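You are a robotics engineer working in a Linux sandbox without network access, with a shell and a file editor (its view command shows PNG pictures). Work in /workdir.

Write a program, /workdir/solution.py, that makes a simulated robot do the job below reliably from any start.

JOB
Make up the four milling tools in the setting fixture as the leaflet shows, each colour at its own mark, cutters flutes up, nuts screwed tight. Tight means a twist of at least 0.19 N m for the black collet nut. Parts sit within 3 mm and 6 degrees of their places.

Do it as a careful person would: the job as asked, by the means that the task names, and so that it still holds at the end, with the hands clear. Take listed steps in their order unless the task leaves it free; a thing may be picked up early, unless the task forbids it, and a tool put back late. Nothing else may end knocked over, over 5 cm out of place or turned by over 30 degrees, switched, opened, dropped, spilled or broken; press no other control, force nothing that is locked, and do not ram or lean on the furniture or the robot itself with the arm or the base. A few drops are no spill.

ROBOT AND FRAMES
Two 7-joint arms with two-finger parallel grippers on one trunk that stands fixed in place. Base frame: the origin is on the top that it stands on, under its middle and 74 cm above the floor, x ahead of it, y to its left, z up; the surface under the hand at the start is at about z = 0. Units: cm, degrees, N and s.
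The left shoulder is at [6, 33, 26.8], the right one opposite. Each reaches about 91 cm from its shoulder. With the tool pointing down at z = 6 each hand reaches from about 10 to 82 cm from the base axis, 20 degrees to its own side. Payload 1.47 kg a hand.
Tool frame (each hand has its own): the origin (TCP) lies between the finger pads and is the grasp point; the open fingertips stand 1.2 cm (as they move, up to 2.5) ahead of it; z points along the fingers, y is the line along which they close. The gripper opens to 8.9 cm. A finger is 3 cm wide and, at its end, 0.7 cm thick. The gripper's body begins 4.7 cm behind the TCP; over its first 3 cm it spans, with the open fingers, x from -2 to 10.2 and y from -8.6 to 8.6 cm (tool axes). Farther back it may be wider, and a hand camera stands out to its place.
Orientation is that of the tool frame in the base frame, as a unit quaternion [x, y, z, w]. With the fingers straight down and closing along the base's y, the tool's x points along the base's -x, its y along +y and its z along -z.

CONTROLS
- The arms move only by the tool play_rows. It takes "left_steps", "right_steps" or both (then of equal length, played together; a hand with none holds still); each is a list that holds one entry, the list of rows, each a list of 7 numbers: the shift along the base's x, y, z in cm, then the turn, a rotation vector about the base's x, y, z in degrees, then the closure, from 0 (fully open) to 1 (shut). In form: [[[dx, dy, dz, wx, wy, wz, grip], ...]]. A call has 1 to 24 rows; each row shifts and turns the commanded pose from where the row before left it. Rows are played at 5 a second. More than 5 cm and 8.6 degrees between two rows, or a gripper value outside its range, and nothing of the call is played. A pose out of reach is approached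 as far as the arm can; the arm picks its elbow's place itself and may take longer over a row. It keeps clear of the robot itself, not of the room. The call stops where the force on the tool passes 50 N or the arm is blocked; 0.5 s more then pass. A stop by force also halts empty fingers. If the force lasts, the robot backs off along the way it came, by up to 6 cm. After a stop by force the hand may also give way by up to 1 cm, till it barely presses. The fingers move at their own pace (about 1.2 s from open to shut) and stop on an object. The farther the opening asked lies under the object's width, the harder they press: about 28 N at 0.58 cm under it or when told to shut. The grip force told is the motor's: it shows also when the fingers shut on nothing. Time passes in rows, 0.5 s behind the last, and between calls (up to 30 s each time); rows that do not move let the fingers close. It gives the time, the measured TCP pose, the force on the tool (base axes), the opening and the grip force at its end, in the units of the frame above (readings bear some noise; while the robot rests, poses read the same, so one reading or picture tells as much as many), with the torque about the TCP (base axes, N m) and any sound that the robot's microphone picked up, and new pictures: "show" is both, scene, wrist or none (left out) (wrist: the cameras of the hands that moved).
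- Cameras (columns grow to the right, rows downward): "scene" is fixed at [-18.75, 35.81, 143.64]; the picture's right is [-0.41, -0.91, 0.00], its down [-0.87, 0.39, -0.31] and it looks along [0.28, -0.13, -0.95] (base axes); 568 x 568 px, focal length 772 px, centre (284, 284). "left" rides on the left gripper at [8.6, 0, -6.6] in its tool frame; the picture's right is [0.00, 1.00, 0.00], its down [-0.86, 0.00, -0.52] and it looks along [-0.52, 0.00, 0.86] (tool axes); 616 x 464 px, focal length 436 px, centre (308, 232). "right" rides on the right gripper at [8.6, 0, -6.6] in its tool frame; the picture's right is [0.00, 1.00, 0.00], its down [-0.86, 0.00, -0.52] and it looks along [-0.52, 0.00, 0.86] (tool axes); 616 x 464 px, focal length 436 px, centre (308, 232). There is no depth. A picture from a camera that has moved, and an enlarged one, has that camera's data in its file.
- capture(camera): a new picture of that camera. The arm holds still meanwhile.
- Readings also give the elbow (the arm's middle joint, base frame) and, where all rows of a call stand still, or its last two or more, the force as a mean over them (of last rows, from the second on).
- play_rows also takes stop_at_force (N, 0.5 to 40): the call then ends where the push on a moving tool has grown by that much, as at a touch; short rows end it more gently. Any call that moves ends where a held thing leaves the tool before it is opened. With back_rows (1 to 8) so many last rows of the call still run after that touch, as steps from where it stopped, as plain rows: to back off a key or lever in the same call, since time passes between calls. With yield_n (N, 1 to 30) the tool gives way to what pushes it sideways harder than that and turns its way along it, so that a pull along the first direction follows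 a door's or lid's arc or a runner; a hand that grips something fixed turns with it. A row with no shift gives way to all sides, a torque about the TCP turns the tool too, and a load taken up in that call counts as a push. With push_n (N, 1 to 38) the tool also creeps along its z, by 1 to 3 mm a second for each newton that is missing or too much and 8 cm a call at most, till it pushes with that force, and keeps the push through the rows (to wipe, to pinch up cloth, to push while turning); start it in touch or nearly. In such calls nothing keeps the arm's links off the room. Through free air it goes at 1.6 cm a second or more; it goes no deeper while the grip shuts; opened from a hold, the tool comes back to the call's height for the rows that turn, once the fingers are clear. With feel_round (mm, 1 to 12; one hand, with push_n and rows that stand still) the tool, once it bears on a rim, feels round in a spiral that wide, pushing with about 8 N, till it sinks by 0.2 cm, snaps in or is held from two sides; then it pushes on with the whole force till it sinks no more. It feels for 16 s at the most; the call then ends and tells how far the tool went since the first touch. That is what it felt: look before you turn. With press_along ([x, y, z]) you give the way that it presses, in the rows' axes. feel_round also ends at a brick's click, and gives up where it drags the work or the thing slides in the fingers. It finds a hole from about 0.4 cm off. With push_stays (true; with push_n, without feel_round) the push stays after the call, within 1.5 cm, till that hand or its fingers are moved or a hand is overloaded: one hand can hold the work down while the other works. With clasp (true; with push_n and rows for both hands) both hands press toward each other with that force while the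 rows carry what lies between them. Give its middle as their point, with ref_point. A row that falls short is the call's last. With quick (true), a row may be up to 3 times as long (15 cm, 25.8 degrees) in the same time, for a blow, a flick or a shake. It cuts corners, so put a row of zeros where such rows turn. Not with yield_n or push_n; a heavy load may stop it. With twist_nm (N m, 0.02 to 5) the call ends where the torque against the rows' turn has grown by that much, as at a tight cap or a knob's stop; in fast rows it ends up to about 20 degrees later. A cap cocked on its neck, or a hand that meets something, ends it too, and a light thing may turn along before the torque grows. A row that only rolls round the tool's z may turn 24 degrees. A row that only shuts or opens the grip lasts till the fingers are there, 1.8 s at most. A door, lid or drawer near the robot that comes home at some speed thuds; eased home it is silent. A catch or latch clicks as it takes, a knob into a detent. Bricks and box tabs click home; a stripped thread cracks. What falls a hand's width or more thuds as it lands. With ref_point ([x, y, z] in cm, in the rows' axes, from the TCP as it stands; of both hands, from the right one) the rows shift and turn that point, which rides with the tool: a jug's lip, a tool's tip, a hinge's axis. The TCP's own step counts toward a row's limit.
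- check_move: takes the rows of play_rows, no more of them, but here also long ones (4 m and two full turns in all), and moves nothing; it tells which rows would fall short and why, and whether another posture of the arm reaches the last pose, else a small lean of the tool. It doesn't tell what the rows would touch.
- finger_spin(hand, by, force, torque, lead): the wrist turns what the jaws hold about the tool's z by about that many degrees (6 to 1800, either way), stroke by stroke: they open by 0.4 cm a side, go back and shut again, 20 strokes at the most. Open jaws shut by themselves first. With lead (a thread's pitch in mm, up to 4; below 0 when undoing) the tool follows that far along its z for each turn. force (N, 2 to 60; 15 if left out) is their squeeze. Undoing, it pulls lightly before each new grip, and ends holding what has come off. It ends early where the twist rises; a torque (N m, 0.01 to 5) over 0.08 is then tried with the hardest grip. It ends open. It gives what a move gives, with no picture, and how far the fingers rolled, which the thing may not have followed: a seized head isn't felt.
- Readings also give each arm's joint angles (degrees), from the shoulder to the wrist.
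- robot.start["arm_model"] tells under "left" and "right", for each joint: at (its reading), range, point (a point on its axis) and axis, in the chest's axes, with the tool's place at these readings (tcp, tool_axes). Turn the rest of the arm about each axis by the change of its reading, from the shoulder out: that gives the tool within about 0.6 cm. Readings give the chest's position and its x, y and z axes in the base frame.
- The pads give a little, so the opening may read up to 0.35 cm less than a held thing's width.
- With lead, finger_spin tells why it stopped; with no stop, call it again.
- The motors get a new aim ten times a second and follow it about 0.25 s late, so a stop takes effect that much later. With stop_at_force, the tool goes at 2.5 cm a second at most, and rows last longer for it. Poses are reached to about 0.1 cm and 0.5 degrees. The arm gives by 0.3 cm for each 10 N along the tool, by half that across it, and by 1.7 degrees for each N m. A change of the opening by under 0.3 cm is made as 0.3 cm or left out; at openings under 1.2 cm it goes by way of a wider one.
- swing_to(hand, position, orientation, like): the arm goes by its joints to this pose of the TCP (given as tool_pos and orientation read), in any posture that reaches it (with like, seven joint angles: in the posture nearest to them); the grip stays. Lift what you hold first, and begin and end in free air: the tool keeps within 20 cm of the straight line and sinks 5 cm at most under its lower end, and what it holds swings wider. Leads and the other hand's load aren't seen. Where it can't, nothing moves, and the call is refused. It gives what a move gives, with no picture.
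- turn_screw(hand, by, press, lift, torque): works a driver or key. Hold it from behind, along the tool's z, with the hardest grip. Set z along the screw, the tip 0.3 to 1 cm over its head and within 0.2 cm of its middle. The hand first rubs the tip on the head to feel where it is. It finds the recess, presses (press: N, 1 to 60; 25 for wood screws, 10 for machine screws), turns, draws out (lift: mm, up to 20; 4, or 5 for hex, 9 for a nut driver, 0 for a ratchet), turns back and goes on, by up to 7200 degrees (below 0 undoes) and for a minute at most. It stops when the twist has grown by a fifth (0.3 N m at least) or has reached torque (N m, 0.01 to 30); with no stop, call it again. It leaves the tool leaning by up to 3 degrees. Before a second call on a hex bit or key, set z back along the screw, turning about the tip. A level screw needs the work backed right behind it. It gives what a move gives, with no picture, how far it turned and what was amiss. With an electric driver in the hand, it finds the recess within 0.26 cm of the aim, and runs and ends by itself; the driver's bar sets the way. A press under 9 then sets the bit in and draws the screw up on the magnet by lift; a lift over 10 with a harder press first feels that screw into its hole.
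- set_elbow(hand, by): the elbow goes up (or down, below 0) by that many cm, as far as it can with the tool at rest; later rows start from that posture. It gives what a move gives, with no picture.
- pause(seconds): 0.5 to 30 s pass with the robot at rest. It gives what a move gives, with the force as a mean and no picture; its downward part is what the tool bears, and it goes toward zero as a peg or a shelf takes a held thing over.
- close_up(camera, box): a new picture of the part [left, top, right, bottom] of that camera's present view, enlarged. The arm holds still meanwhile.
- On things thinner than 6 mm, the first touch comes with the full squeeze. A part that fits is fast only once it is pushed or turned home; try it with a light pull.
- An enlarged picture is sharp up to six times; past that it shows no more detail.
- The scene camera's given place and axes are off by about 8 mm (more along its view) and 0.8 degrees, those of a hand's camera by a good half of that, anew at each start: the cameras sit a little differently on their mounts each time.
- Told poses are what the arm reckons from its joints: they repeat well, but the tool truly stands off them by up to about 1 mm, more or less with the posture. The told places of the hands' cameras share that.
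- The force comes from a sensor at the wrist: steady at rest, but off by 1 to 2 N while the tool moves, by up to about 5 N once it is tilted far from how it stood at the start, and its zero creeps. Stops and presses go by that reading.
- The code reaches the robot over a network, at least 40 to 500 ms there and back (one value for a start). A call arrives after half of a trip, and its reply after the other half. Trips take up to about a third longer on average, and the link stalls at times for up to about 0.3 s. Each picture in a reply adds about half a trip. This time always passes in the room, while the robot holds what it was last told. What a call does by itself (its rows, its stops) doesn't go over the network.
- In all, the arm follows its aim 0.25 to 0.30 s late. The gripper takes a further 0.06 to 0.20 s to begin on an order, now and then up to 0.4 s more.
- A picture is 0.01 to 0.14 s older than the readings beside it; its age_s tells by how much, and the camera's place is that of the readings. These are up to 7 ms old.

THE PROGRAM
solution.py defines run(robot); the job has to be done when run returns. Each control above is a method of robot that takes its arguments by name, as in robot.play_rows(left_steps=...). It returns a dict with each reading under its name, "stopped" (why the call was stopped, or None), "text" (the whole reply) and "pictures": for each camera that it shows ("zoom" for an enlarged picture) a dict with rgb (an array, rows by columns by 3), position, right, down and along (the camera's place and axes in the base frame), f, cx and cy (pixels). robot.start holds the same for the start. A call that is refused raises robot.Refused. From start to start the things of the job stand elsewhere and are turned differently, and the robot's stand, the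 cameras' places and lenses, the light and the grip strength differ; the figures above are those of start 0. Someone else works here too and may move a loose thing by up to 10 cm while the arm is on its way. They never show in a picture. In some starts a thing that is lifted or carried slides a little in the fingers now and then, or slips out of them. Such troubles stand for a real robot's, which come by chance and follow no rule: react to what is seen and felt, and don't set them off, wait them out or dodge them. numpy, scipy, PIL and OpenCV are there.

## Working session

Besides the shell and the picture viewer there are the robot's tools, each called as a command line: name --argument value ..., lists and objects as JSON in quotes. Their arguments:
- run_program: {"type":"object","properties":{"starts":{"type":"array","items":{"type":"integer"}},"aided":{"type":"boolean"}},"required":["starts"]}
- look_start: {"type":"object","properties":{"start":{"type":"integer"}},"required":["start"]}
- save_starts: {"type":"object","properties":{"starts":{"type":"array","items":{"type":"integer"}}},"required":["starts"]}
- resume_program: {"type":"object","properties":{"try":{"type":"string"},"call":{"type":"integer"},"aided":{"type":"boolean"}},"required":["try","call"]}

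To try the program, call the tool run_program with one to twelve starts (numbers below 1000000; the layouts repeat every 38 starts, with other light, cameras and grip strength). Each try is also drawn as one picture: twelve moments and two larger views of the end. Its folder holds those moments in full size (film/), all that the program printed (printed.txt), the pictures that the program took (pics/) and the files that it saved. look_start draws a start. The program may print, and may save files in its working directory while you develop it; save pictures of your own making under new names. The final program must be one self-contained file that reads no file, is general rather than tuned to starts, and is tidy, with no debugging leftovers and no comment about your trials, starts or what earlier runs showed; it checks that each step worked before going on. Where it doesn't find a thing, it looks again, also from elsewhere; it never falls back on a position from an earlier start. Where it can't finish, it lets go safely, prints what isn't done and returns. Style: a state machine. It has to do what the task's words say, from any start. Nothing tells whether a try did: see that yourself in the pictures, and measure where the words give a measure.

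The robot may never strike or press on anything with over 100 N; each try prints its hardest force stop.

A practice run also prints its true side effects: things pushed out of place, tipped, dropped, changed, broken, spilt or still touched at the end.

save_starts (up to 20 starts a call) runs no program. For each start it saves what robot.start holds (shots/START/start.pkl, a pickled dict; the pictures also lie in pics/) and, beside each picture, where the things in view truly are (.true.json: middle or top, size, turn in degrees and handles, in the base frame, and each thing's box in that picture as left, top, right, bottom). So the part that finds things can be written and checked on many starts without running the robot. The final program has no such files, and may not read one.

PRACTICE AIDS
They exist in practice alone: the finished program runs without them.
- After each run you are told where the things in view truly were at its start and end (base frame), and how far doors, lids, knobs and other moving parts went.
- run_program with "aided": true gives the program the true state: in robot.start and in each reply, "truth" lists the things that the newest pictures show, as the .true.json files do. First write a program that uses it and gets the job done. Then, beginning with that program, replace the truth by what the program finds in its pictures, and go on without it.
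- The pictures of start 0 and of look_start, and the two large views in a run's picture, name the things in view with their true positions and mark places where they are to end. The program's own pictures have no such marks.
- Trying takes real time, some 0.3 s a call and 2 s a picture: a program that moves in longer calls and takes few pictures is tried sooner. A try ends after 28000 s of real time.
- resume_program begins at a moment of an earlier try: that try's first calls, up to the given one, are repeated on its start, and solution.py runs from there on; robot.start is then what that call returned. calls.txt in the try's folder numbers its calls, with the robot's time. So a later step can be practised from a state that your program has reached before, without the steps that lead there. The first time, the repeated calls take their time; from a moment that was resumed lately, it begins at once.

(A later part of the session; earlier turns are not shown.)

```bash
cd /workdir; ls; ls runs | tail -20; wc -l src/*.py; cat src/80_job.py
```

```text
pics
runs
shots
solution.py
src
start0
tmp
054_start504
054_start527
054_start542
054_start565
055_start580
055_start583
055_start592
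055_start603
056_start608
056_start609
056_start611
056_start613
056_start615
056_start618
056_start620
056_start623
056_start625
056_start641
056_start644
056_start645
   177 src/10_head.py
   161 src/20_parts.py
   430 src/30_vision.py
   179 src/40_bench.py
   150 src/50_stock.py
   309 src/60_arm.py
   323 src/70_plan.py
   515 src/80_job.py
  2244 total


# ---------------------------------------------------------------- the state machine

TIGHT = 0.28            # the twist that a nut has to bear; the job asks for 0.19
WIDE_LOOK = 42.0, (-100, -35, 35, 100), 10.0      # distance, rolls and pitch
SIDE_LOOK = 26.0, range(-135, 136, 45), -15.0
LOW_LOOK = 26.0, range(-150, 151, 20), -26.0
CLOSE_LOOKS = ((26.0, (-120, -40, 40, 120), 0.0),
               (26.0, (-140, -80, 0, 80, 140), 22.0),
               (37.0, (-70, -25, 25, 70), 0.0))
LOW_ELBOW = 40.0
MOST_TRIES = 10         # with one part
AIMS = ((0, 0), (0, 0), (0.15, 0), (-0.15, 0), (0, 0.15), (0, -0.15))


class State(Enum):
    SURVEY = auto()
    CHOOSE = auto()
    SEARCH = auto()
    APPROACH = auto()
    GRASP = auto()
    CARRY = auto()
    LAY_DOWN = auto()
    INSPECT = auto()
    INSERT = auto()
    RELEASE = auto()
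    SCREW = auto()
    RECOVER = auto()
    FINISH = auto()
    DONE = auto()


class Job:
    """Each state is the method of that name; it gives the next state."""

    def __init__(self, robot):
        link = Link(robot)
        self.arms = [Arm(link, "left"), Arm(link, "right")]
        self.arm = self.arms[0]         # the one at work; the other is parked
        self.bench = Bench()
        self.kind = self.colour = None  # the step at hand
        self.plan = self.view = self.aims = None
        self.last_seen = {}             # step -> where its part has gone out of sight
        self.tries, self.failed = Counter(), []
        self.tight, self.jammed = set(), set()

    @property
    def step(self):
        return self.kind, self.colour

    @property
    def grip(self):
        return self.plan.grip

    @property
    def seat(self):
        return seat(self.arm.fixture, *self.step)

    # ------------------------------------------------------------ moving and looking

    def travel(self, goal, look=False):
        return self.arm.travel(goal, self.bench.obstacles(berth=BERTH), look)

    def park(self):
        self.arm.park(self.bench.obstacles(berth=BERTH))

    def use(self, arm, flipped=False):
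        """Makes that arm the one at work, in a posture that is fit to start from."""
        if arm is not self.arm or (arm.twisted and not (flipped and arm.flipped)):
            self.park()
            self.arm = arm

    def look_around(self, target, distance, rolls, pitch=0.0, helper=None, most=5):
        """Views of the target from those sides that the arm at work, or else its helper, can get to."""
        arm, views = helper or self.arm, []
        arm.opening = FULL_OPENING
        other_arm = [self.arm.cloud()] if helper else []
        near, wide = (np.vstack([self.bench.obstacles(berth=berth), *other_arm]) for berth in (0, BERTH))
        for roll in rolls if helper else sorted(rolls, reverse=bool(arm.polar()[3] > 0)):
            pose = vantage(target, distance, arm.azimuth(target) + roll, pitch)
            eye = pose.position + pose.axes @ CAMERA_PLACE
            wanted = len(views) < most and not (pitch < 0 and self.bench.fixture.hides(target + UP, eye))
            if wanted and arm.at_ease(pose, near) and arm.can_follow(thinned(arm.route(pose, wide))):
                with suppress(Trouble):
                    views.append(arm.travel(pose, wide, look=True))
                if arm.twisted and arm.reading("elbow")[2] < LOW_ELBOW:
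                    arm.park(wide)
        if helper:
            helper.park(wide)
        return views

    def find_fixture(self):
        for x, y in product((33.0, 48.0), (0.0, 25.0, -15.0)):
            fixture, _ = find_marks(self.travel(Pose(np.array([x, y, HIGH]), tool_axes(0.0, 12.0)), look=True))
            if fixture:
                return fixture
        raise Trouble("the fixture was not found")

    def calibrate_arm(self, views):
        arm, fixture = self.arm, self.bench.fixture
        for distance in (21.0, 26.0):
            views = views + self.look_around(fixture.origin, distance, (-110, 0, 110))
            arm.fixture, share = calibrate(arm.camera, views, fixture)
            print(" calibration", arm.name, arm.fixture, share, arm.camera.mount.round(2), arm.camera.gains.round(2))  # DEV
            if share > 0.5:
                return
        raise Trouble(f"the {arm.name} camera does not show the fixture clearly")

    def arms_for(self, place):
        """Both arms, first the one that is better placed to look there."""
        return sorted(self.arms, key=lambda arm: abs(flat_distance(place, arm.base) - 38) - 8 * (arm is self.arm))

    def candidates(self):
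        return [part for part in self.bench.loose if (part.kind, part.colour) == (self.kind, self.seat.colour)]

    def doubt(self, part):
        """Has the part looked for again."""
        self.bench.forget(part)
        self.last_seen[self.step] = part.middle

    def height_over_seat(self, views):
        """How far over its seat the views show the part at hand, if they show it upright at its station."""
        others = [part for part in self.bench.stack(self.colour) if part.kind != self.kind]
        lowest = -0.7 if self.kind == "nut" else -0.2
        shifts = np.pad(box_points((-0.1, 0.1), (-0.1, 0.1), (lowest, 1.6), 0.1), ((0, 0), (0, 3)))
        alike, found = best_motion(views, self.seat, shifts, others)
        found = fit_part(views, found, (0.1, 0.1, 0.1, 3, 3, 3), others=others)
        print(" seated", found, round(alike, 2), (found.middle - self.seat.middle).round(2), round(found.tilt, 1))  # DEV
        return found.foot[2] - self.seat.foot[2] if alike > 0.38 and found.tilt < 5 else np.inf

    def station_offset(self, view):
        """How far off its reckoned place the collet of the station at hand is, if the view shows it from above."""
        arm, collet = self.arm, seat(self.arm.fixture, "collet", self.colour)
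        if ("collet", self.colour) not in self.bench.fitted or angle_between(view.eye - collet.middle, UP) > 60:
            return np.zeros(3)
        others = [arm.pose.to_base(arm.held)]
        others += [part for part in self.bench.stack(self.colour) if part.kind != "collet"]
        _, found = best_motion([view], collet, level_shifts(0.3, 0.05), others)
        found = fit_part([view], found, (0.1, 0.1, 0.001, 0.01, 0.01, 0.01), others=others)
        print(" station", (found.foot - collet.foot).round(2), likeness(view, found, others=others).round(2))  # DEV
        sure = likeness(view, found, others=others)[0] > PRESENT and flat_distance(found.foot, collet.foot) < 0.35
        return (found.foot - collet.foot) * sure

    def note_if_seated(self, views):
        """Takes the step as done if the views show its part in place."""
        if self.height_over_seat(views) < (0.6 if self.kind == "cutter" else 0.25):
            self.bench.fitted[self.step] = self.seat
            self.last_seen.pop(self.step, None)
        return self.step in self.bench.fitted

    def leads(self, origin):
        """Looks over the bench from the origin outward, then under the plate; yields the places worth a closer look."""
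        sought = self.seat
        tried = [origin] if origin[2] < PLATE_TOP else [sought.middle] if flat_distance(origin, sought.foot) < 4 else []
        yield from tried
        spots = [origin, *self.bench.fixture.to_base(list(product((-12, 14), (-50, -25, 0, 25, 50), [0])))]
        looks = [(spot, WIDE_LOOK) for spot in sorted(spots, key=lambda spot: flat_distance(spot, origin))]
        for spot, way in looks + [(self.bench.fixture.to_base([0, y, 0]), LOW_LOOK) for y in (-8, 8)]:
            views = []
            for arm in self.arms_for(spot):
                if len(views) < 2:
                    self.use(arm)
                    views += self.look_around(spot * [1, 1, 0], *way)
            if views:
                self.bench.leaflet = find_leaflet(views, self.bench.fixture, self.bench.leaflet)
            traces = self.bench.traces(views, sought.kind, sought.colour)
            traces.sort(key=lambda trace: flat_distance(trace[1], origin) / 25 - trace[0])
            print(" leads", spot.round(), *["%.1f@%.0f,%.0f,%.0f" % (a, *b) for a, b in traces[:8]])  # DEV
            for _, point in traces[:12]:
                if all(np.linalg.norm(point - other) > 3 for other in tried):
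                    tried.append(point)
                    yield point

    def examine(self, point):
        """Looks closely at a place; tells whether the part at hand was found there."""
        bench, sought, views = self.bench, self.seat, []
        roofed = bench.fixture.hides(point, point + PLATE_TOP * UP)
        for arm, way in product(self.arms_for(point), (LOW_LOOK,) * int(roofed) + CLOSE_LOOKS):
            self.use(arm)
            views += self.look_around(point, *way)
            if len(views) < 2:
                continue
            if flat_distance(point, sought.foot) < 3 and self.note_if_seated(views):
                return True
            blinded = bench.unexplained(views, sought.colour)
            near = [place for support, place in sightings(blinded, sought.kind, sought.colour)
                    if support > 1.4 and np.linalg.norm(place - point) < 6]
            if near and bench.add_if_shown(blinded, find_pose(blinded, sought.kind, sought.colour, near[0])):
                return True
            if len(views) > (5 if near else 3):
                break
        return False

    def rehearse(self, planner, plan):
        """Has the robot check the plan; tells whether nothing speaks against its grip, and whether against the rest."""
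        arm, grip = plan.arm, plan.grip
        self.use(arm, grip.flipped)
        if abs(arm.width - grip.opening) > 0.3:
            arm.grip(grip.opening)
        arm.opening = grip.opening
        if grip.flipped and not arm.flipped:
            self.park()
            if not arm.flip(grip.over):
                return False, False
        there = planner.way_there(plan)
        puts = arm.can_follow(there + planner.way_across(plan))
        return puts or arm.can_follow(there), puts

    def make_plan(self, part, most_cost):
        """The best plan for the part that the robot can follow, if there is one. Its arm is then at work."""
        planner = Planner(self.arms, self.bench, part, self.colour)
        plans, resorts = planner.direct(part), [(10, False), (25, True)]
        shunned = [plan for plan in self.failed if flat_distance(plan.grip.part.foot, part.foot) < 2]

        def cost(plan):
            return plan.cost + sum(plan.kinship(other) for other in shunned)

        for _ in range(60):
            while resorts and min([most_cost, *map(cost, plans)]) > resorts[0][0]:
                plans += planner.stopovers(thorough=resorts.pop(0)[1])
            plan = min(plans, key=cost, default=None)
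            if not plan or cost(plan) > most_cost:
                break
            takes, puts = self.rehearse(planner, plan)
            if takes and puts:
                print(" plan", part, part.foot.round(2), round(part.tilt), part.floor, self.arm.name, "cost %.1f hold %.1f w %.1f" % (plan.cost, plan.grip.hold, plan.grip.width), np.round(attitude(plan.grip.axes)), np.round(attitude(plan.put)), plan.stopover and plan.stopover.middle.round(), "FLIP" * plan.grip.flipped, "ASLANT" * plan.grip.aslant)  # DEV
                return plan
            print(" rejected", plan.arm.name, round(plan.cost, 1), np.round(attitude(plan.grip.axes)), np.round(attitude(plan.put)), "FLIP" * plan.grip.flipped, "put" if takes else "take", bool(plan.stopover))  # DEV
            plans = [other for other in plans
                     if other.arm is not plan.arm or other.grip is not plan.grip or (takes and other is not plan)]
            shunned.append(plan)
        return None

    def locate(self, views, reach):
        """Takes the true place of the part at hand from close views. One that has fallen may be hidden from them."""
        part = self.grip.part
        views = self.bench.open_views(views, part)
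        if not views:
            return
        alike, guess = best_motion(views, part, level_shifts(reach if part.standing else 0.4))
        print(" locate", part, round(alike, 2), (guess.foot - part.foot).round(2))  # DEV
        if alike > PRESENT:
            found = fit_part(views, guess, (0.5, 0.5, 0.04, 0.3, 0.3, 1.0))
            self.bench.forget(part)
            self.bench.loose.append(found if part.slot is None else find_slot(views, found))
            self.plan = replace(self.plan, grip=replace(self.grip, part=self.bench.loose[-1]))
        elif part.standing:
            raise Trouble(f"the {part} is no longer where it was")

    def let_go(self, clear_of):
        """Opens the fingers and lifts them over that height; gives a view from there."""
        arm = self.arm
        arm.held = None
        if self.plan and self.grip.aslant and np.linalg.norm(arm.pose.position - self.grip.pose.position) < RUN_IN:
            arm.grip(self.grip.opening)
            arm.go(self.grip.over, stride=1.0)
        arm.grip(min(arm.width + 2.0, FULL_OPENING))
        return arm.go(arm.pose.no_lower_than(clear_of + 5.5), stride=2.0, look=True)

    def set_down(self, pose, place):
        """Lowers the hand toward the pose till the held part touches its place, and lets go of it."""
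        self.arm.follow([pose.raised(-0.3)], stride=0.3, stop_at_force=4)
        self.last_seen[self.step] = place.middle
        self.let_go(place.cloud[:, 2].max())

    # ------------------------------------------------------------ the states

    def survey(self):
        """Finds fixture, leaflet and parts, and calibrates both cameras."""
        for self.arm in sorted(self.arms, key=lambda arm: -arm.side * arm.pose.position[1]):
            self.arm.go(self.arm.pose.no_lower_than(HIGH))
            self.park()
        self.arm, self.bench = self.arms[0], Bench()
        bench, views, far = self.bench, [], {}
        bench.fixture = self.find_fixture()
        for arm in self.arms:
            self.use(arm)
            far[arm] = [self.travel(vantage(bench.fixture.origin, 40.0, 0.0, 10.0), look=True)]
            side = np.array([34.0, bench.fixture.origin[1] + 35.0 * arm.side, 0.0])
            views += far[arm] + self.look_around(side, 48.0, (-120, -40, 40, 120))
        bench.leaflet = find_leaflet(views, bench.fixture)
        for arm in reversed(self.arms):
            self.use(arm)
            self.calibrate_arm(far[arm])
        for view in views:
            view.refresh()
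        bench.fixture = self.arm.fixture
        bench.leaflet = find_leaflet(views, bench.fixture)
        for kind in KINDS:
            bench.take_stock(views, kind)
        return State.CHOOSE

    def choose(self):
        """Takes up the next step of the leaflet that is still open."""
        for self.kind, self.colour in product(KINDS, COLOURS):
            ready = len(self.bench.stack(self.colour)) == KINDS.index(self.kind)
            slack = self.kind == "nut" and self.step in self.bench.fitted and self.colour not in self.tight
            if (ready or slack) and self.tries[self.step] < MOST_TRIES:
                self.tries[self.step] += 1
                if slack:
                    return State.SCREW
                return State.APPROACH if self.candidates() and self.step not in self.last_seen else State.SEARCH
        return State.FINISH

    def search(self):
        """Looks for the part, first where it was last and then all over the bench."""
        origin = self.last_seen.pop(self.step, self.seat.middle)
        if any(self.examine(point) for point in self.leads(origin)) or self.candidates():
            return State.CHOOSE if self.step in self.bench.fitted else State.APPROACH
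        self.tries[self.step] += MOST_TRIES // 2
        raise Trouble(f"the {self.seat} is nowhere to be seen")

    def approach(self):
        """Plans the transfer, goes over the part and looks at it. Of several nuts an easy one comes first."""
        parts = sorted(self.candidates(), key=lambda part: flat_distance(part.foot, self.seat.foot))
        for most_cost, part in product((6.0, np.inf)[len(parts) == 1:], parts):
            self.plan = self.make_plan(part, most_cost)
            if self.plan:
                self.view = self.travel(self.grip.over, look=True)
                self.locate([self.view], 2.0)
                return State.GRASP
        self.doubt(parts[0])
        self.tries[self.step] += MOST_TRIES // 3
        raise Trouble(f"no hand can take the {self.seat} to its place")

    def grasp(self):
        arm = self.arm
        view = arm.go(self.grip.over, self.grip.pose.raised(0.2), stride=0.5, stop_at_force=8, look=True)
        self.locate([self.view, view], 0.5)
        part = self.grip.part
        arm.go(self.grip.pose)
        if self.grip.depth < 0.5:       # for so thin a part the fingertips first feel for what it lies on
            arm.follow([self.grip.pose.raised(-self.grip.sinking - 0.6)], stride=0.1, stop_at_force=3)
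            arm.go(arm.pose.raised(self.grip.sinking + 0.03))
        arm.grip(0.0)
        if not least_width(part) < arm.width < self.grip.width + 0.5:
            raise Trouble(f"the fingers did not close on the {part}")
        arm.held = self.grip.held.moved((self.grip.pose.position - arm.pose.position) @ arm.pose.axes * [1, 0, 1])
        self.bench.forget(part)
        way = arm.pose.raised(0.3), self.grip.lifted
        arm.go(*[pose.moved(self.bench.way_out(part)) for pose in way], stride=0.5, stop_at_force=20)
        return State.CARRY

    def carry(self):
        """Takes the part over its place, and sees whether it is still held as it was gripped."""
        self.view = self.travel(self.plan.hover(self.arm.held, self.plan.stopover or self.seat), look=True)
        if self.plan.stopover:
            return State.LAY_DOWN
        self.aims = list(AIMS)
        alike = likeness(self.view, self.view.pose.to_base(self.arm.held))[0]
        print(" firm", round(alike, 2))  # DEV
        return State.INSERT if self.grip.part.standing and alike > 0.45 else State.INSPECT

    def lay_down(self):
        self.set_down(bring(self.plan.put, self.arm.held, self.plan.stopover), self.plan.stopover)
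        return State.CHOOSE

    def inspect(self):
        """The other hand looks from the side at how the part is held."""
        arm = self.arm
        helper, target = self.arms[arm is self.arms[0]], arm.pose.to_base(arm.held).at(self.grip.hold / 2)

        def insight(roll):
            _, across, ahead = direction(helper.azimuth(target) + roll) @ arm.pose.axes
            return abs(across) + ahead

        rolls = sorted(range(-150, 151, 30), key=insight, reverse=True)
        views = self.look_around(target, 36.0, rolls, -20.0, helper, most=2)
        arm.check_hold()
        for view in views:
            view.eye += self.station_offset(self.view) - self.station_offset(view)
        arm.held = find_held([self.view, *views], arm.held, self.grip.hold)
        self.travel(self.plan.hover(arm.held, self.seat))
        return State.INSERT

    def insert(self):
        """Lowers the part till it touches. If it has not gone in by then, lifts it again."""
        arm, goal = self.arm, self.seat

        def foot_height():
            return arm.pose.to_base(arm.held).foot[2]

        aim = self.station_offset(self.view) + tool_axes(attitude(self.plan.put)[0])[:, :2] @ self.aims.pop(0)
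        hover = self.plan.hover(arm.held, goal).moved(aim)
        home = hover.raised(-plunge(goal) - 0.5)
        arm.follow([hover, hover.raised(-HOVER - 0.5)], stride=0.25, stop_at_force=5)
        if not arm.stopped:
            arm.follow([home], stride=0.45, stop_at_force=5)
        binds = self.kind == "cutter" and goal.foot[2] + 0.7 < foot_height() < goal.shape.entry - 0.06
        if binds:
            arm.follow([home.raised(-0.5)], stride=0.25, stop_at_force=14)
        touched = arm.stopped
        arm.check_hold()
        print(" proud", round(foot_height() - goal.foot[2], 2), bool(touched))  # DEV
        if touched and foot_height() < goal.shape.caught:
            return State.RELEASE
        self.view = arm.go(hover, stride=1.0, look=True)
        if not self.aims or "blocked" in (touched or ""):
            raise Trouble(f"the {goal} does not go in")
        return State.INSPECT

    def release(self):
        """Lets go of the part and looks whether it is home; from the side too, unless it was felt to get there."""
        goal = self.seat
        proud = self.arm.pose.to_base(self.arm.held).foot[2] - goal.foot[2]
        self.last_seen[self.step] = goal.middle
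        views = [self.let_go(max(part.cloud[:, 2].max() for part in (goal, *self.bench.stack(self.colour))))]
        if self.kind != "nut" and (abs(proud) > 0.35 or not self.grip.part.standing):
            views += self.look_around(goal.middle, *SIDE_LOOK, most=2)
        if not self.note_if_seated(views):
            raise PartLost(f"the {goal} is not seen in its place")
        return State.CHOOSE

    def screw(self):
        """Turns the nut on, stroke by stroke, till it bears the twist."""
        sweeps = {arm: free_sweep(arm, self.bench, self.colour) for arm in self.arms}
        self.use(min(self.arms, key=lambda arm: sweeps[arm][0] + (arm is not self.arm)))
        arm, (_, low, high) = self.arm, sweeps[self.arm]
        nut, turned = self.seat, 0.0

        def on_nut(roll):
            sunk = min(turned / 360 * THREAD_PITCH, THREAD_DEPTH)
            return Grip(nut, nut.shape.hold, arm.azimuth(nut.foot) + roll).pose.raised(-sunk)

        def take_hold(roll):
            """Grips the nut anew at that roll; gives the twist that the wrist reads unloaded."""
            arm.grip(nut.shape.width + 1.0)
            arm.roll_by(roll - arm.polar()[3])
            arm.go(on_nut(roll))
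            zero = arm.reading("ft_torque")[2]
            arm.grip(0.0)
            if abs(arm.width - nut.shape.width) > 0.35:
                del self.bench.fitted[self.step]
                raise PartLost("the fingers did not close on the nut")
            return zero

        def pull_tight():
            zero = take_hold(max(arm.polar()[3], low + 60))
            arm.roll_by(-36, pace=3.0, twist_nm=TIGHT, push_n=3)
            for _ in range(6):
                arm.roll_by(-4, pace=3.0)
                if arm.reading("ft_torque")[2] - zero >= TIGHT:
                    return True
            return False

        arm.opening = nut.shape.width + 2.0
        self.travel(on_nut(high).raised(8.0))
        arm.go(on_nut(high), stride=0.5, stop_at_force=8)
        for _ in range(2 * (self.colour in self.jammed)):      # back off, so that the thread can take anew
            take_hold(low)
            arm.roll_by(high - low, push_n=1)
        while True:
            take_hold(high)
            turned += max(-arm.roll_by(low - high, push_n=3, twist_nm=0.15), 200 if arm.stopped else 50)
            if arm.stopped and pull_tight():
                break
            if turned > 1800:
                raise Trouble("the nut turns without getting tight")
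        print(" tight", round(turned), arm.reading("ft_torque")[2])  # DEV
        if self.height_over_seat([self.let_go(nut.shape.entry)]) > -THREAD_DEPTH / 2:
            self.jammed.add(self.colour)
            raise Trouble("the nut is not seen to be down on the collet")
        self.tight.add(self.colour)
        return State.CHOOSE

    def recover(self):
        """Frees the hand after a step that went wrong; a part that it still holds goes back to where it was."""
        arm = self.arm
        if arm.held:
            self.travel(self.grip.lifted)
            self.set_down(self.grip.pose, self.grip.part)
        else:
            self.let_go(min(arm.pose.position[2] + 2.0, 20.0))
        return State.CHOOSE

    def finish(self):
        self.park()
        return State.DONE

    def after(self, state, trouble):
        """The state that follows on a trouble."""
        print(f"{state.name.lower()}: {trouble}")
        if state in (State.SURVEY, State.FINISH):
            self.tries[state] += 1
            if self.tries[state] < 3:
                return state
            return State.FINISH if state is State.SURVEY else State.DONE
        if isinstance(trouble, PartLost):
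            self.last_seen.setdefault(self.step, self.arm.pose.position)
        elif self.plan and state in (State.APPROACH, State.GRASP, State.CARRY, State.INSPECT, State.INSERT):
            self.failed.append(self.plan)
            if self.arm.held or not isinstance(trouble, OutOfReach):
                self.doubt(self.grip.part)
        if state is State.RECOVER:
            self.arm.held = None
            return State.CHOOSE
        return State.RECOVER

    def report(self):
        undone = [f"{colour} {kind} not fitted" for kind, colour in product(KINDS, COLOURS)
                  if (kind, colour) not in self.bench.fitted]
        undone += [f"{colour} nut not tight" for colour in COLOURS if colour not in self.tight]
        print("Not done: " + ", ".join(undone) if undone else "All four tools are made up.")


def run(robot):
    job, state = Job(robot), State.SURVEY
    while state is not State.DONE:
        try:
            print(" STATE", state.name, job.kind, job.colour)  # DEV
            state = getattr(job, state.name.lower())()
        except (Trouble, robot.Refused, ValueError, cv2.error) as trouble:    # the last two: a fit had nothing to go by
            state = job.after(state, trouble)
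    job.report()
```

```bash
cd /workdir; cat runs/056_start618/printed.txt; ls runs/056_start618; ls runs/056_start618/pics | wc -l
```

```text
grasp: the blue cutter has left the fingers
search: the blue cutter is nowhere to be seen
search: the blue cutter is nowhere to be seen
Not done: blue cutter not fitted, blue nut not fitted, blue nut not tight
calls.txt
film
film.png
pics
printed.txt
solution.py
402
```

```bash
cd /workdir; cat src/60_arm.py; cat src/50_stock.py
```

```text
# ---------------------------------------------------------------- the arms

HIGH = 38.0             # a height of the TCP that clears everything on the bench
TRAVEL_GAP = 2.2
INNER_LANE = 22.0       # a short cut comes no nearer to the arm's own base
BERTH = 3.0             # how much wider the way round the light leaflet is
UPPER_ARM, FOREARM, FOREARM_KINK = 29.77, 35.12, 12.75
WRIST_BACK, WRIST_ASIDE = 24.7, 7.6
WRIST_NEAREST, WRIST_FARTHEST, MOST_ROLL = 15.5, 63.3, 158.0
PARKED_JOINTS = np.array([-60.0, -18, 0, 110, 0, 88, -30])
FLIPPED_JOINTS = np.array([60.0, -50, -25, 140, 160, -85, -125])    # at an azimuth and a roll of 0
FLIP_HEIGHT = 34.0
STILL = [0.0] * 6


def least_width(part):
    """Fingers that close farther than this do not hold the part."""
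    return 0.4 * part.shape.width


def guarded_points(opening):
    """Points of the hand that the robot keeps off the arms' columns: the point, a berth and its middle's x."""
    pairs = ((0.45 + opening / 2, fingertip_lead(opening) - 1, 8.1, 1.5), (3.3 + 0.35 * opening, -4.2, 9.7, 0))
    points = [(0, side * y, *rest) for y, *rest in pairs for side in (-1, 1)]
    return np.split(np.array(points + [(8.9, 0, -9.4, 8.7, 0), (0, 0, -21, 15.5, 0)]), [3, 4], axis=1)


class Link:
    """The robot and its latest readings."""

    def __init__(self, robot):
        self.robot, self.latest = robot, robot.start


class Arm:
    """One arm. Its roll is the yaw of the tool counted from the direction in which the arm reaches out.

    To get down beside its own base it flips: the wrist is then on the far side of the hand.
    """

    def __init__(self, link, name):
        self.link, self.name, self.side = link, name, 1 if name == "left" else -1
        self.base = ARM_BASES[::self.side][0]
        self.shoulder = self.base + link.latest["chest position"][2] * UP
        self.posts = np.vstack([circle(base, 6.3, 99) for base in ARM_BASES] + [circle(POLE, 3.0, 99)])
        self.camera, self.opening, self.flipped = Camera(), FULL_OPENING, False
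        self.fixture = None     # the fixture as this arm reckons it
        self.held = None        # the part in the fingers, in the tool frame

    def reading(self, name):
        return np.array(self.link.latest[f"{self.name}_{name}"], float)

    @property
    def pose(self):
        return Pose(self.reading("tool_pos"), Rotation.from_quat(self.reading("orientation")).as_matrix())

    @property
    def width(self):
        return float(self.reading("width"))

    @property
    def stopped(self):
        return self.link.latest["stopped"]

    def azimuth(self, place):
        return heading(place - self.base)

    def polar(self, pose=None):
        """Radius, azimuth, height, roll, pitch and bank of a pose; by default of the present one."""
        roll = -self.side * FLIPPED_JOINTS[6] * self.flipped
        if pose is None:
            pose, roll = self.pose, roll + self.side * self.reading("joint angles")[6]
        (yaw, pitch, bank), azimuth = attitude(pose.axes), self.azimuth(pose.position)
        return np.array([flat_distance(pose.position, self.base), azimuth, pose.position[2],
                         roll + wrap(yaw - azimuth - roll), pitch, bank])

    def from_polar(self, radius, azimuth, height, roll, *tilts):
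        return Pose(self.base + radius * direction(azimuth) + height * UP, tool_axes(azimuth + roll, *tilts))

    def posture(self, pose):
        """With the elbow on top: the wrist's place, and the roll of forearm and hand."""
        fingers = pose.axes[:, 2]
        back = pose.position - WRIST_BACK * fingers
        forearm = direction(self.azimuth(back))
        for _ in range(3):
            aside = unit(forearm - (forearm @ fingers) * fingers)
            reach = back - WRIST_ASIDE * aside - self.shoulder
            stretch, outward = np.sqrt(reach @ reach), unit(reach * [1, 1, 0])
            cosine = (stretch ** 2 + FOREARM ** 2 - UPPER_ARM ** 2) / (2 * stretch * FOREARM)
            slope = np.arcsin(reach[2] / stretch) - np.arccos(min(cosine, 1)) - np.radians(FOREARM_KINK)
            forearm = np.cos(slope) * outward + np.sin(slope) * UP
        bent, under = unit(fingers - (fingers @ forearm) * forearm), np.sin(slope) * outward - np.cos(slope) * UP
        return self.shoulder + reach, *np.degrees(np.arccos(np.clip([bent @ under, aside @ pose.axes[:, 0]], -1, 1)))

    def strain(self, pose, opening, flipped=False):
        """A cost that grows toward the limits of the joints and the robot's own body, and is infinite beyond them."""
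        wrist, *rolls = self.posture(pose)
        stretch = np.linalg.norm(wrist - self.shoulder)
        points, berths, middles = guarded_points(opening)
        offsets = pose.position + points @ pose.axes.T - middles * [1, 0, 0] - ARM_BASES[::self.side, None]
        offsets[..., 2] = np.maximum(offsets[..., 2] - self.shoulder[2], 0)
        own, other = (np.linalg.norm(offsets, axis=2) - berths.T).min(axis=1)
        if flipped:
            return 4 + max(2 - 2 * own, 0) ** 2 if own > 0 and stretch < WRIST_NEAREST + 4 else np.inf
        spare = min(stretch - WRIST_NEAREST, WRIST_FARTHEST - stretch, 2 * own)
        if min(spare, other) < 0 or max(rolls) > MOST_ROLL:
            return np.inf
        reach = wrist - self.base
        along = np.clip((POLE - self.base)[:2] @ reach[:2] / (reach[:2] @ reach[:2]), 0, 1)
        crowding = max(11 - flat_distance(self.base + along * reach, POLE), 0) ** 2 / 2 + 1.2 * max(8 - other, 0)
        return max(2 - spare, 0) ** 2 + 1.5 * (max(rolls) / MOST_ROLL) ** 6 + crowding

    def cost(self, pose, opening, obstacles, overhangs=(), flipped=False):
        """The strain of a pose together with a cost for each part of the hand that comes close to something."""
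        strain, boxes = self.strain(pose, opening, flipped), hand_boxes(opening)
        if strain == np.inf:
            return strain
        gaps = clearances(pose, boxes, np.vstack([obstacles, self.posts]))
        if len(overhangs):
            gaps = np.minimum(gaps, passing_gaps(pose, boxes, overhangs) - 0.1)
        liked = np.where(np.arange(len(gaps)) < len(finger_boxes(opening)), 1.2, 3.0)
        return np.inf if gaps.min() < 0.05 else strain + 1.4 * liked @ np.maximum(1 - gaps / liked, 0) ** 3

    def stoop(self, wrist):
        """The angle by which the upper arm leans toward the wrist."""
        stretch = np.linalg.norm(wrist - self.shoulder)
        cosine = (stretch ** 2 + UPPER_ARM ** 2 - FOREARM ** 2) / (2 * stretch * UPPER_ARM)
        return angle_between(wrist - self.shoulder, UP) - np.degrees(np.arccos(np.clip(cosine, -1, 1)))

    def nearness(self, pose, points):
        """A cost for the wrist, or the bulge on the inner side of the upper arm, coming near the points."""
        wrist = self.posture(pose)[0]
        across = direction(self.azimuth(wrist) + 90)
        bulge = self.shoulder - 6 * self.side * across + 12 * turn(self.stoop(wrist) * across) @ UP
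        return sum(5 * max(berth - np.linalg.norm(points - place, axis=1).min(), 0)
                   for place, berth in ((bulge, 11.0), (wrist, 16.5)))

    def at_ease(self, pose, obstacles):
        """Whether there is ample room at a pose. With something near its shoulder the arm does not lean far back."""
        lean_back = -self.stoop(self.posture(pose)[0])
        cramped = np.linalg.norm(obstacles - self.shoulder, axis=1).min() < 17
        behind_pole = self.side * self.azimuth(pose.position) < -95
        return lean_back < (38 if cramped else 60) and not behind_pole and self.cost(pose, FULL_OPENING, obstacles) < 2

    def gap(self, pose, obstacles, held):
        """How far the hand stays from the obstacles, and a held part too, even if it swings down."""
        if not held:
            return clearances(pose, hand_boxes(FULL_OPENING), obstacles).min()
        boxes = hand_boxes(held.shape.width) + [tuple(zip(held.cloud.min(axis=0), held.cloud.max(axis=0)))]
        side, reach = (-held.shape.radius, held.shape.radius), abs((held.cloud - PINCH) @ held.axis).max()
        hanging = clearances(Pose(pose.position + pose.axes @ PINCH, np.eye(3)), [(side, side, (-reach, 0))], obstacles)
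        return min(*clearances(pose, boxes, obstacles), *hanging)

    def route(self, goal, obstacles, start=None, held=None):
        """Poses that lead up, over the obstacles, and down toward the goal as far as is clear."""
        def clear_height(pose, z):
            while self.gap(pose.no_lower_than(z), obstacles, held) < TRAVEL_GAP:
                z += 0.5
            return z

        first, last, routes = self.polar(start), self.polar(goal), []
        radius, azimuth, height, roll, *tilts = last - first
        arc = np.radians(abs(azimuth)) * max(first[0], last[0])
        length = np.linalg.norm([radius, height, arc])
        count = int(max(length / 4.2, np.linalg.norm([azimuth + roll, *tilts]) / 8.2)) + 2
        straight = -arc * np.radians(abs(azimuth)) / 8
        for bow in (straight, 0.0, -0.24 * arc):
            polars = np.linspace(first, last, count)
            radii = polars[:, 0]
            radii[:] = np.maximum(radii + bow * np.sin(np.linspace(0, np.pi, count)), np.minimum(radii, INNER_LANE))
            way, floor = [self.from_polar(*polar) for polar in polars], min(first[2], last[2])
            for pose in way:
                floor = clear_height(pose, floor)
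            way = [pose.no_lower_than(floor) for pose in way]
            trouble = max(min(self.cost(pose, FULL_OPENING, obstacles[:0]), 50) for pose in way)
            needed = way[int(floor <= first[2]):count - int(floor <= last[2])]
            routes.append((floor + 0.3 * abs(bow - straight) + trouble, needed))
        return min(routes, key=lambda pair: pair[0])[1] + [goal.no_lower_than(clear_height(goal, last[2]))]

    def within_reach(self, pose):
        """The pose, drawn in as far as keeps the elbow from being stretched through."""
        reach = self.posture(pose)[0] - self.shoulder
        return pose.moved(-unit(reach) * max(np.linalg.norm(reach) - WRIST_FARTHEST - 0.3, 0))

    def steps(self, poses):
        """Shift and turn from each pose to the next, beginning at the present one."""
        return [np.concatenate([b.position - a.position, turn_vector(b.axes @ a.axes.T)])
                for a, b in zip([self.pose, *poses], poses)]

    def arguments(self, rows):
        closure = 1 - self.opening / FULL_OPENING
        return {f"{self.name}_steps": [[[*map(float, row), float(closure)] for row in rows]]}

    def can_follow(self, poses):
        try:
            return "fall short" not in self.link.robot.check_move(**self.arguments(self.steps(poses)))["text"]
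        except self.link.robot.Refused:
            return False

    def play(self, rows, look=False, **options):
        """Plays the rows till one is stopped or falls short. With look it gives a view from where they end."""
        rows = list(rows) + [STILL] * (2 if look else 0)
        while rows:
            now, rows = rows[:24], rows[24:]
            show = "wrist" if look and not rows else "none"
            end = self.pose.position + np.sum(now, axis=0)[:3]
            self.link.latest = self.link.robot.play_rows(**self.arguments(now), show=show, **options)
            if self.stopped or np.linalg.norm(self.pose.position - end) > 1.5:
                return None
        if look:
            return View(self.link.latest["pictures"][self.name], self.camera, self.reading("tool_pos"), self.width)
        return None

    def follow(self, poses, stride=4.8, **options):
        rows = []
        for step in self.steps([self.within_reach(pose) for pose in poses]):
            count = int(max(np.linalg.norm(step[:3]) / stride, np.linalg.norm(step[3:]) / 8.5)) + 1
            rows += [step / count] * count
        return self.play(rows, **options)

    def go(self, *poses, **options):
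        """Follows the poses and makes sure of the arrival, with the held part."""
        view = self.follow(poses, **options)
        reason = self.stopped
        self.check_hold()
        if self.held and reason and "left the tool" in reason:      # it has only settled between the fingers
            passed = np.argmin([np.linalg.norm(pose.position - self.pose.position) for pose in poses])
            return self.go(*poses[passed:], **options)
        if reason:
            raise Trouble(reason)
        miss = self.steps(poses[-1:])[0]
        if np.linalg.norm(miss[:3]) > 0.7 or np.linalg.norm(miss[3:]) > 3:
            raise OutOfReach(f"the {self.name} hand did not get there")
        return view

    def travel(self, goal, obstacles, look=False):
        """Goes to the goal over the obstacles, and feels its way down where they are near."""
        way = self.route(goal, obstacles, held=self.held)
        if way[-1].position[2] < goal.position[2] + 0.6:
            return self.go(*way[:-1], goal, look=look)
        self.go(*way)
        return self.go(goal, stride=0.5, stop_at_force=6, look=look)

    def check_hold(self):
        if self.held and self.stopped:
            self.play([STILL] * 2)
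        if self.held and self.width < least_width(self.held):
            part, self.held = self.held, None
            raise PartLost(f"the {part} has left the fingers")

    def grip(self, opening):
        self.opening = opening
        self.play([STILL])
        if self.stopped:
            self.play([STILL] * 5)

    def roll_by(self, angle, pace=23.5, **options):
        """Turns the upright tool about its own axis; gives the angle through which it went."""
        count, before = int(abs(angle) / pace) + 1, self.polar()[3]
        self.play([[0, 0, 0, 0, 0, angle / count]] * count, **options)
        return self.polar()[3] - before

    def swing(self, pose, joints):
        orientation = Rotation.from_matrix(pose.axes).as_quat()
        self.link.latest = self.link.robot.swing_to(hand=self.name, position=pose.position.tolist(),
                                                    orientation=orientation.tolist(), like=joints.tolist())

    def flip(self, pose):
        """Flips on the way from where it is parked to high over the pose; tells whether it could."""
        _, azimuth, _, roll, *_ = self.polar(pose)
        with suppress(self.link.robot.Refused):
            joints = wrap(FLIPPED_JOINTS + self.side * np.r_[-azimuth, np.zeros(5), roll])
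            self.swing(pose.no_lower_than(FLIP_HEIGHT), joints)
            self.flipped = True
        return self.flipped

    @property
    def twisted(self):
        """Whether the elbow has left its place over the arm, or the forearm has rolled over."""
        joints = abs(self.reading("joint angles"))
        return self.flipped or joints[2] > 35 or joints[4] > 120

    def park(self, obstacles):
        """Goes out of the way. Where the arm is twisted or the rows fall short, it swings into its usual posture."""
        pose = self.from_polar(38.0, 60.0 * self.side, HIGH, -30.0 * self.side)
        if not self.flipped:
            with suppress(OutOfReach):
                self.travel(pose, obstacles)
                if not self.twisted:
                    return
        self.follow([self.pose.no_lower_than(FLIP_HEIGHT)], stride=2.0)
        self.go(self.pose.no_lower_than(FLIP_HEIGHT - 6))
        self.swing(pose, PARKED_JOINTS)
        self.flipped = False

    def cloud(self):
        """Points well round the hand, the forearm and the upper arm."""
        tool = self.pose.position
        joints = tool, tool - WRIST_BACK * self.pose.axes[:, 2], self.reading("elbow"), self.shoulder
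        return np.vstack([circle(point, 11.0, point[2] + 11) for a, b in zip(joints, joints[1:])
                          for point in np.linspace(a, b, 6)])


def vantage(target, distance, yaw, pitch=0.0):
    """The pose from which the hand's camera looks at the target."""
    axes = tool_axes(yaw, pitch)
    return Pose(target - axes @ (CAMERA_PLACE + distance * CAMERA_AXES[:, 2]), axes)


# ---------------------------------------------------------------- what stands on the bench

ARM_BASES = np.array([[6.0, 33.0, 0.0], [6.0, -33.0, 0.0]])
POLE = np.zeros(3)
SURE = {"holder": 0.35, "collet": 0.35, "cutter": 0.15, "nut": 0.45}
RACK_MARGIN = {"holder": 4.0, "collet": 2.5, "cutter": 2.5}


def circle(centre, radius, z):
    count = int(4 * radius) + 6
    return np.array([centre[0], centre[1], z]) + radius * direction(np.arange(count) * 360 / count)


def rack_top(parts):
    """Points over the stand or block that holds these parts."""
    feet = np.array([part.foot[:2] for part in parts], np.float32)
    apart = np.linalg.norm(feet[:, None] - feet, axis=2)
    centre, sides, yaw = cv2.minAreaRect(feet[apart[apart.sum(axis=1).argmin()] < 14])
    x, y = np.array(sides) / 2 + RACK_MARGIN[parts[0].kind]
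    return Frame(np.append(centre, parts[0].shape.rack), yaw).to_base(slab((-x, x), (-y, y)))


class Bench:
    """What is believed to stand where."""

    def __init__(self):
        self.fixture = self.leaflet = None
        self.loose = []     # parts that wait for their turn
        self.fitted = {}    # (kind, station's colour) -> part
        self.racks = []     # clouds of points for the stand and the blocks

    def feet(self):
        return [circle(base, 6.5, 2.0) for base in ARM_BASES] + [circle(POLE, 5.2, 4.0)]

    def plate(self):
        points = np.vstack([slab(*PLATE), rectangle(*PLATE, -PLATE_THICKNESS)[0]])
        return [self.fixture.to_base(points)] if self.fixture else []

    def supports(self):
        points = np.array([(x, y, z - PLATE_TOP) for x in np.linspace(*PLATE[0], 10) for y, z in SUPPORTS])
        return [self.fixture.to_base(points * [1, side, 1]) for side in (-1, 1) if self.fixture]

    def sheet(self, berth=0.0):
        if not self.leaflet:
            return []
        half = SHEET_WIDTH / 2 + berth
        points = box_points((-berth, LEAFLET_DEPTH + berth), (-half, half), (0, 0), 1.8)[::2]
        points[:, 2] = np.minimum((points[:, 0] + berth) / SHEET_RUN, 1) * SHEET_HEIGHT
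        return [self.leaflet.to_base(points)]

    def parts(self):
        return [*self.loose, *self.fitted.values()]

    def solids(self, but=(), berth=0.0):
        """The obstacles that leave no room under them."""
        parts = [part.cloud for part in self.loose if part not in but]
        return np.vstack(self.feet() + self.supports() + self.sheet(berth) + self.racks + parts)

    def obstacles(self, but=(), berth=0.0):
        parts = [part.cloud for part in self.fitted.values() if part not in but]
        return np.vstack([self.solids(but, berth), *self.plate(), *parts])

    def stack(self, colour):
        return [self.fitted[kind, colour] for kind in KINDS if (kind, colour) in self.fitted]

    def open_ground(self, place):
        """Whether a loose part could be there."""
        if not (-12 < place[0] < 80 and abs(place[1]) < 88) or flat_distance(place, POLE) < 5.5:
            return False
        x, y, _ = self.leaflet.to_local(place)
        under_leaflet = 1 < x < SHEET_RUN and abs(y) < SHEET_WIDTH / 2 - 1
        return not under_leaflet and all(flat_distance(place, base) > 6.5 for base in ARM_BASES)

    def open_spots(self, but):
        """A few places round the fixture that are farthest from everything, each with that distance."""
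        places = self.fixture.to_base(box_points((-18, 15), (-44, 44), (-PLATE_TOP, -PLATE_TOP), 3.0)[::2])
        obstacles, spots = self.obstacles(but).T, []
        rooms = np.array([flat_distance(obstacles, place).min() for place in places])
        for i in np.argsort(-rooms):
            if all(flat_distance(places[i], place) > 11 for place, _ in spots):
                spots.append((places[i], rooms[i]))
        return spots[:6]

    def take_stock(self, views, kind):
        """Finds the parts of a kind that stand ready."""
        bodies = self.feet() + self.plate() + self.supports() + self.sheet() + [part.cloud for part in self.loose]
        views, parts = [view.without(bodies) for view in views], []
        for colour, count in [("black", len(COLOURS))] if kind == "nut" else [(colour, 1) for colour in COLOURS]:
            found = find_stored(views, kind, colour, self.open_ground)[:count]
            parts += [part for score, part in found if score > SURE[kind]]
        self.loose += [find_slot(views, part) if kind == "holder" else part for part in parts]
        if parts and kind in RACK_MARGIN:
            self.racks.append(rack_top(parts))

    def unexplained(self, views, colour):
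        """The views without the leaflet, the paint of the known parts and the marks that could pass for that colour."""
        mark = box_points((PLATE[0][0], MARK[0][1] + 0.2), (-5, 5), (0, 0))
        marks = [self.fixture.to_base(mark + Fixture.offset(other)) for other in COLOURS if colour in (other, "black")]
        return [view.without(marks + self.sheet() + self.feet(), self.parts()) for view in views]

    def traces(self, views, kind, colour):
        """Where the views show signs of such a part that is not accounted for, as (strength, point)."""
        views = self.unexplained(views, colour)
        if kind == "nut":
            views = [view.without(self.plate() + [part.cloud for part in self.fitted.values()]) for view in views]
        return [(support, point) for support, point in sightings(views, kind, colour)
                if support > 1.4 and self.open_ground(point)
                and (kind != "nut"
                     or evidence(views, upright(kind, colour, point, point[2] - 1.3, 0.0), 1.0)[0] > SURE[kind])]

    def open_views(self, views, part):
        """Those of the views from which the fixture does not hide the part."""
        return [view for view in views if part.middle[2] > PLATE_TOP or not self.fixture.hides(part.cloud, view.eye)]

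    def add_if_shown(self, views, part):
        """Adds the part if the views bear it out and it is no other one; tells whether it did."""
        scores = sorted((likeness(view, part)[0] for view in self.open_views(views, part)), reverse=True)
        print(" examine", part, part.at(part.shape.length / 2).round(2), round(part.tilt), np.round(scores, 2))  # DEV
        shown = len(scores) > 1 and scores[1] > 0.5 and scores[(len(scores) - 1) // 2] > 0.3
        new = all(np.linalg.norm(part.middle - other.middle) > 0.8 for other in self.parts())
        if shown and new and part.cloud[:, 2].min() > -0.5:
            self.add(find_slot(views, part) if part.kind == "holder" and part.standing else part)
            return True
        return False

    def add(self, part):
        """Takes note of a part that has been found, and of what it stands in or lies on."""
        points, pinch = self.obstacles(but=self.loose), part.at(part.shape.holds[0])
        under = points[(flat_distance(points.T, pinch) < 1.7) & (points[:, 2] < pinch[2] - 0.2)]
        floor = under[:, 2].max(initial=0.0)
        if part.standing and abs(part.foot[2] - part.shape.stored) < 0.25:
            floor = max(floor, part.shape.rack)
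        if part.kind == "holder" and floor and any(flat_distance(pinch, self.fixture.hole(c)) < 1.5 for c in COLOURS):
            floor = part.shape.entry    # it stands between the keys
        if part.kind == "cutter" and abs(part.tilt - 90) < 4 and abs(part.middle[2] - part.shape.radius - floor) < 0.3:
            part = on_bench(replace(part, axis=unit(part.axis * [1, 1, 0]))).moved(floor * UP)
        self.loose.append(replace(part, floor=floor))

    def way_out(self, part, room=0.5):
        """The shift that brings a part on the bench out from under the plate, with that much room."""
        x, y, z = self.fixture.to_local(part.cloud).T
        (front, back), (_, end) = PLATE
        if not ((x > front - room) & (x < back + room) & (abs(y) < end)).any() or z.max() > 0:
            return np.zeros(3)
        return direction(self.fixture.yaw) * min(front - room - x.max(), back + room - x.min(), key=abs)

    def forget(self, part):
        self.loose = [other for other in self.loose if other is not part]
```

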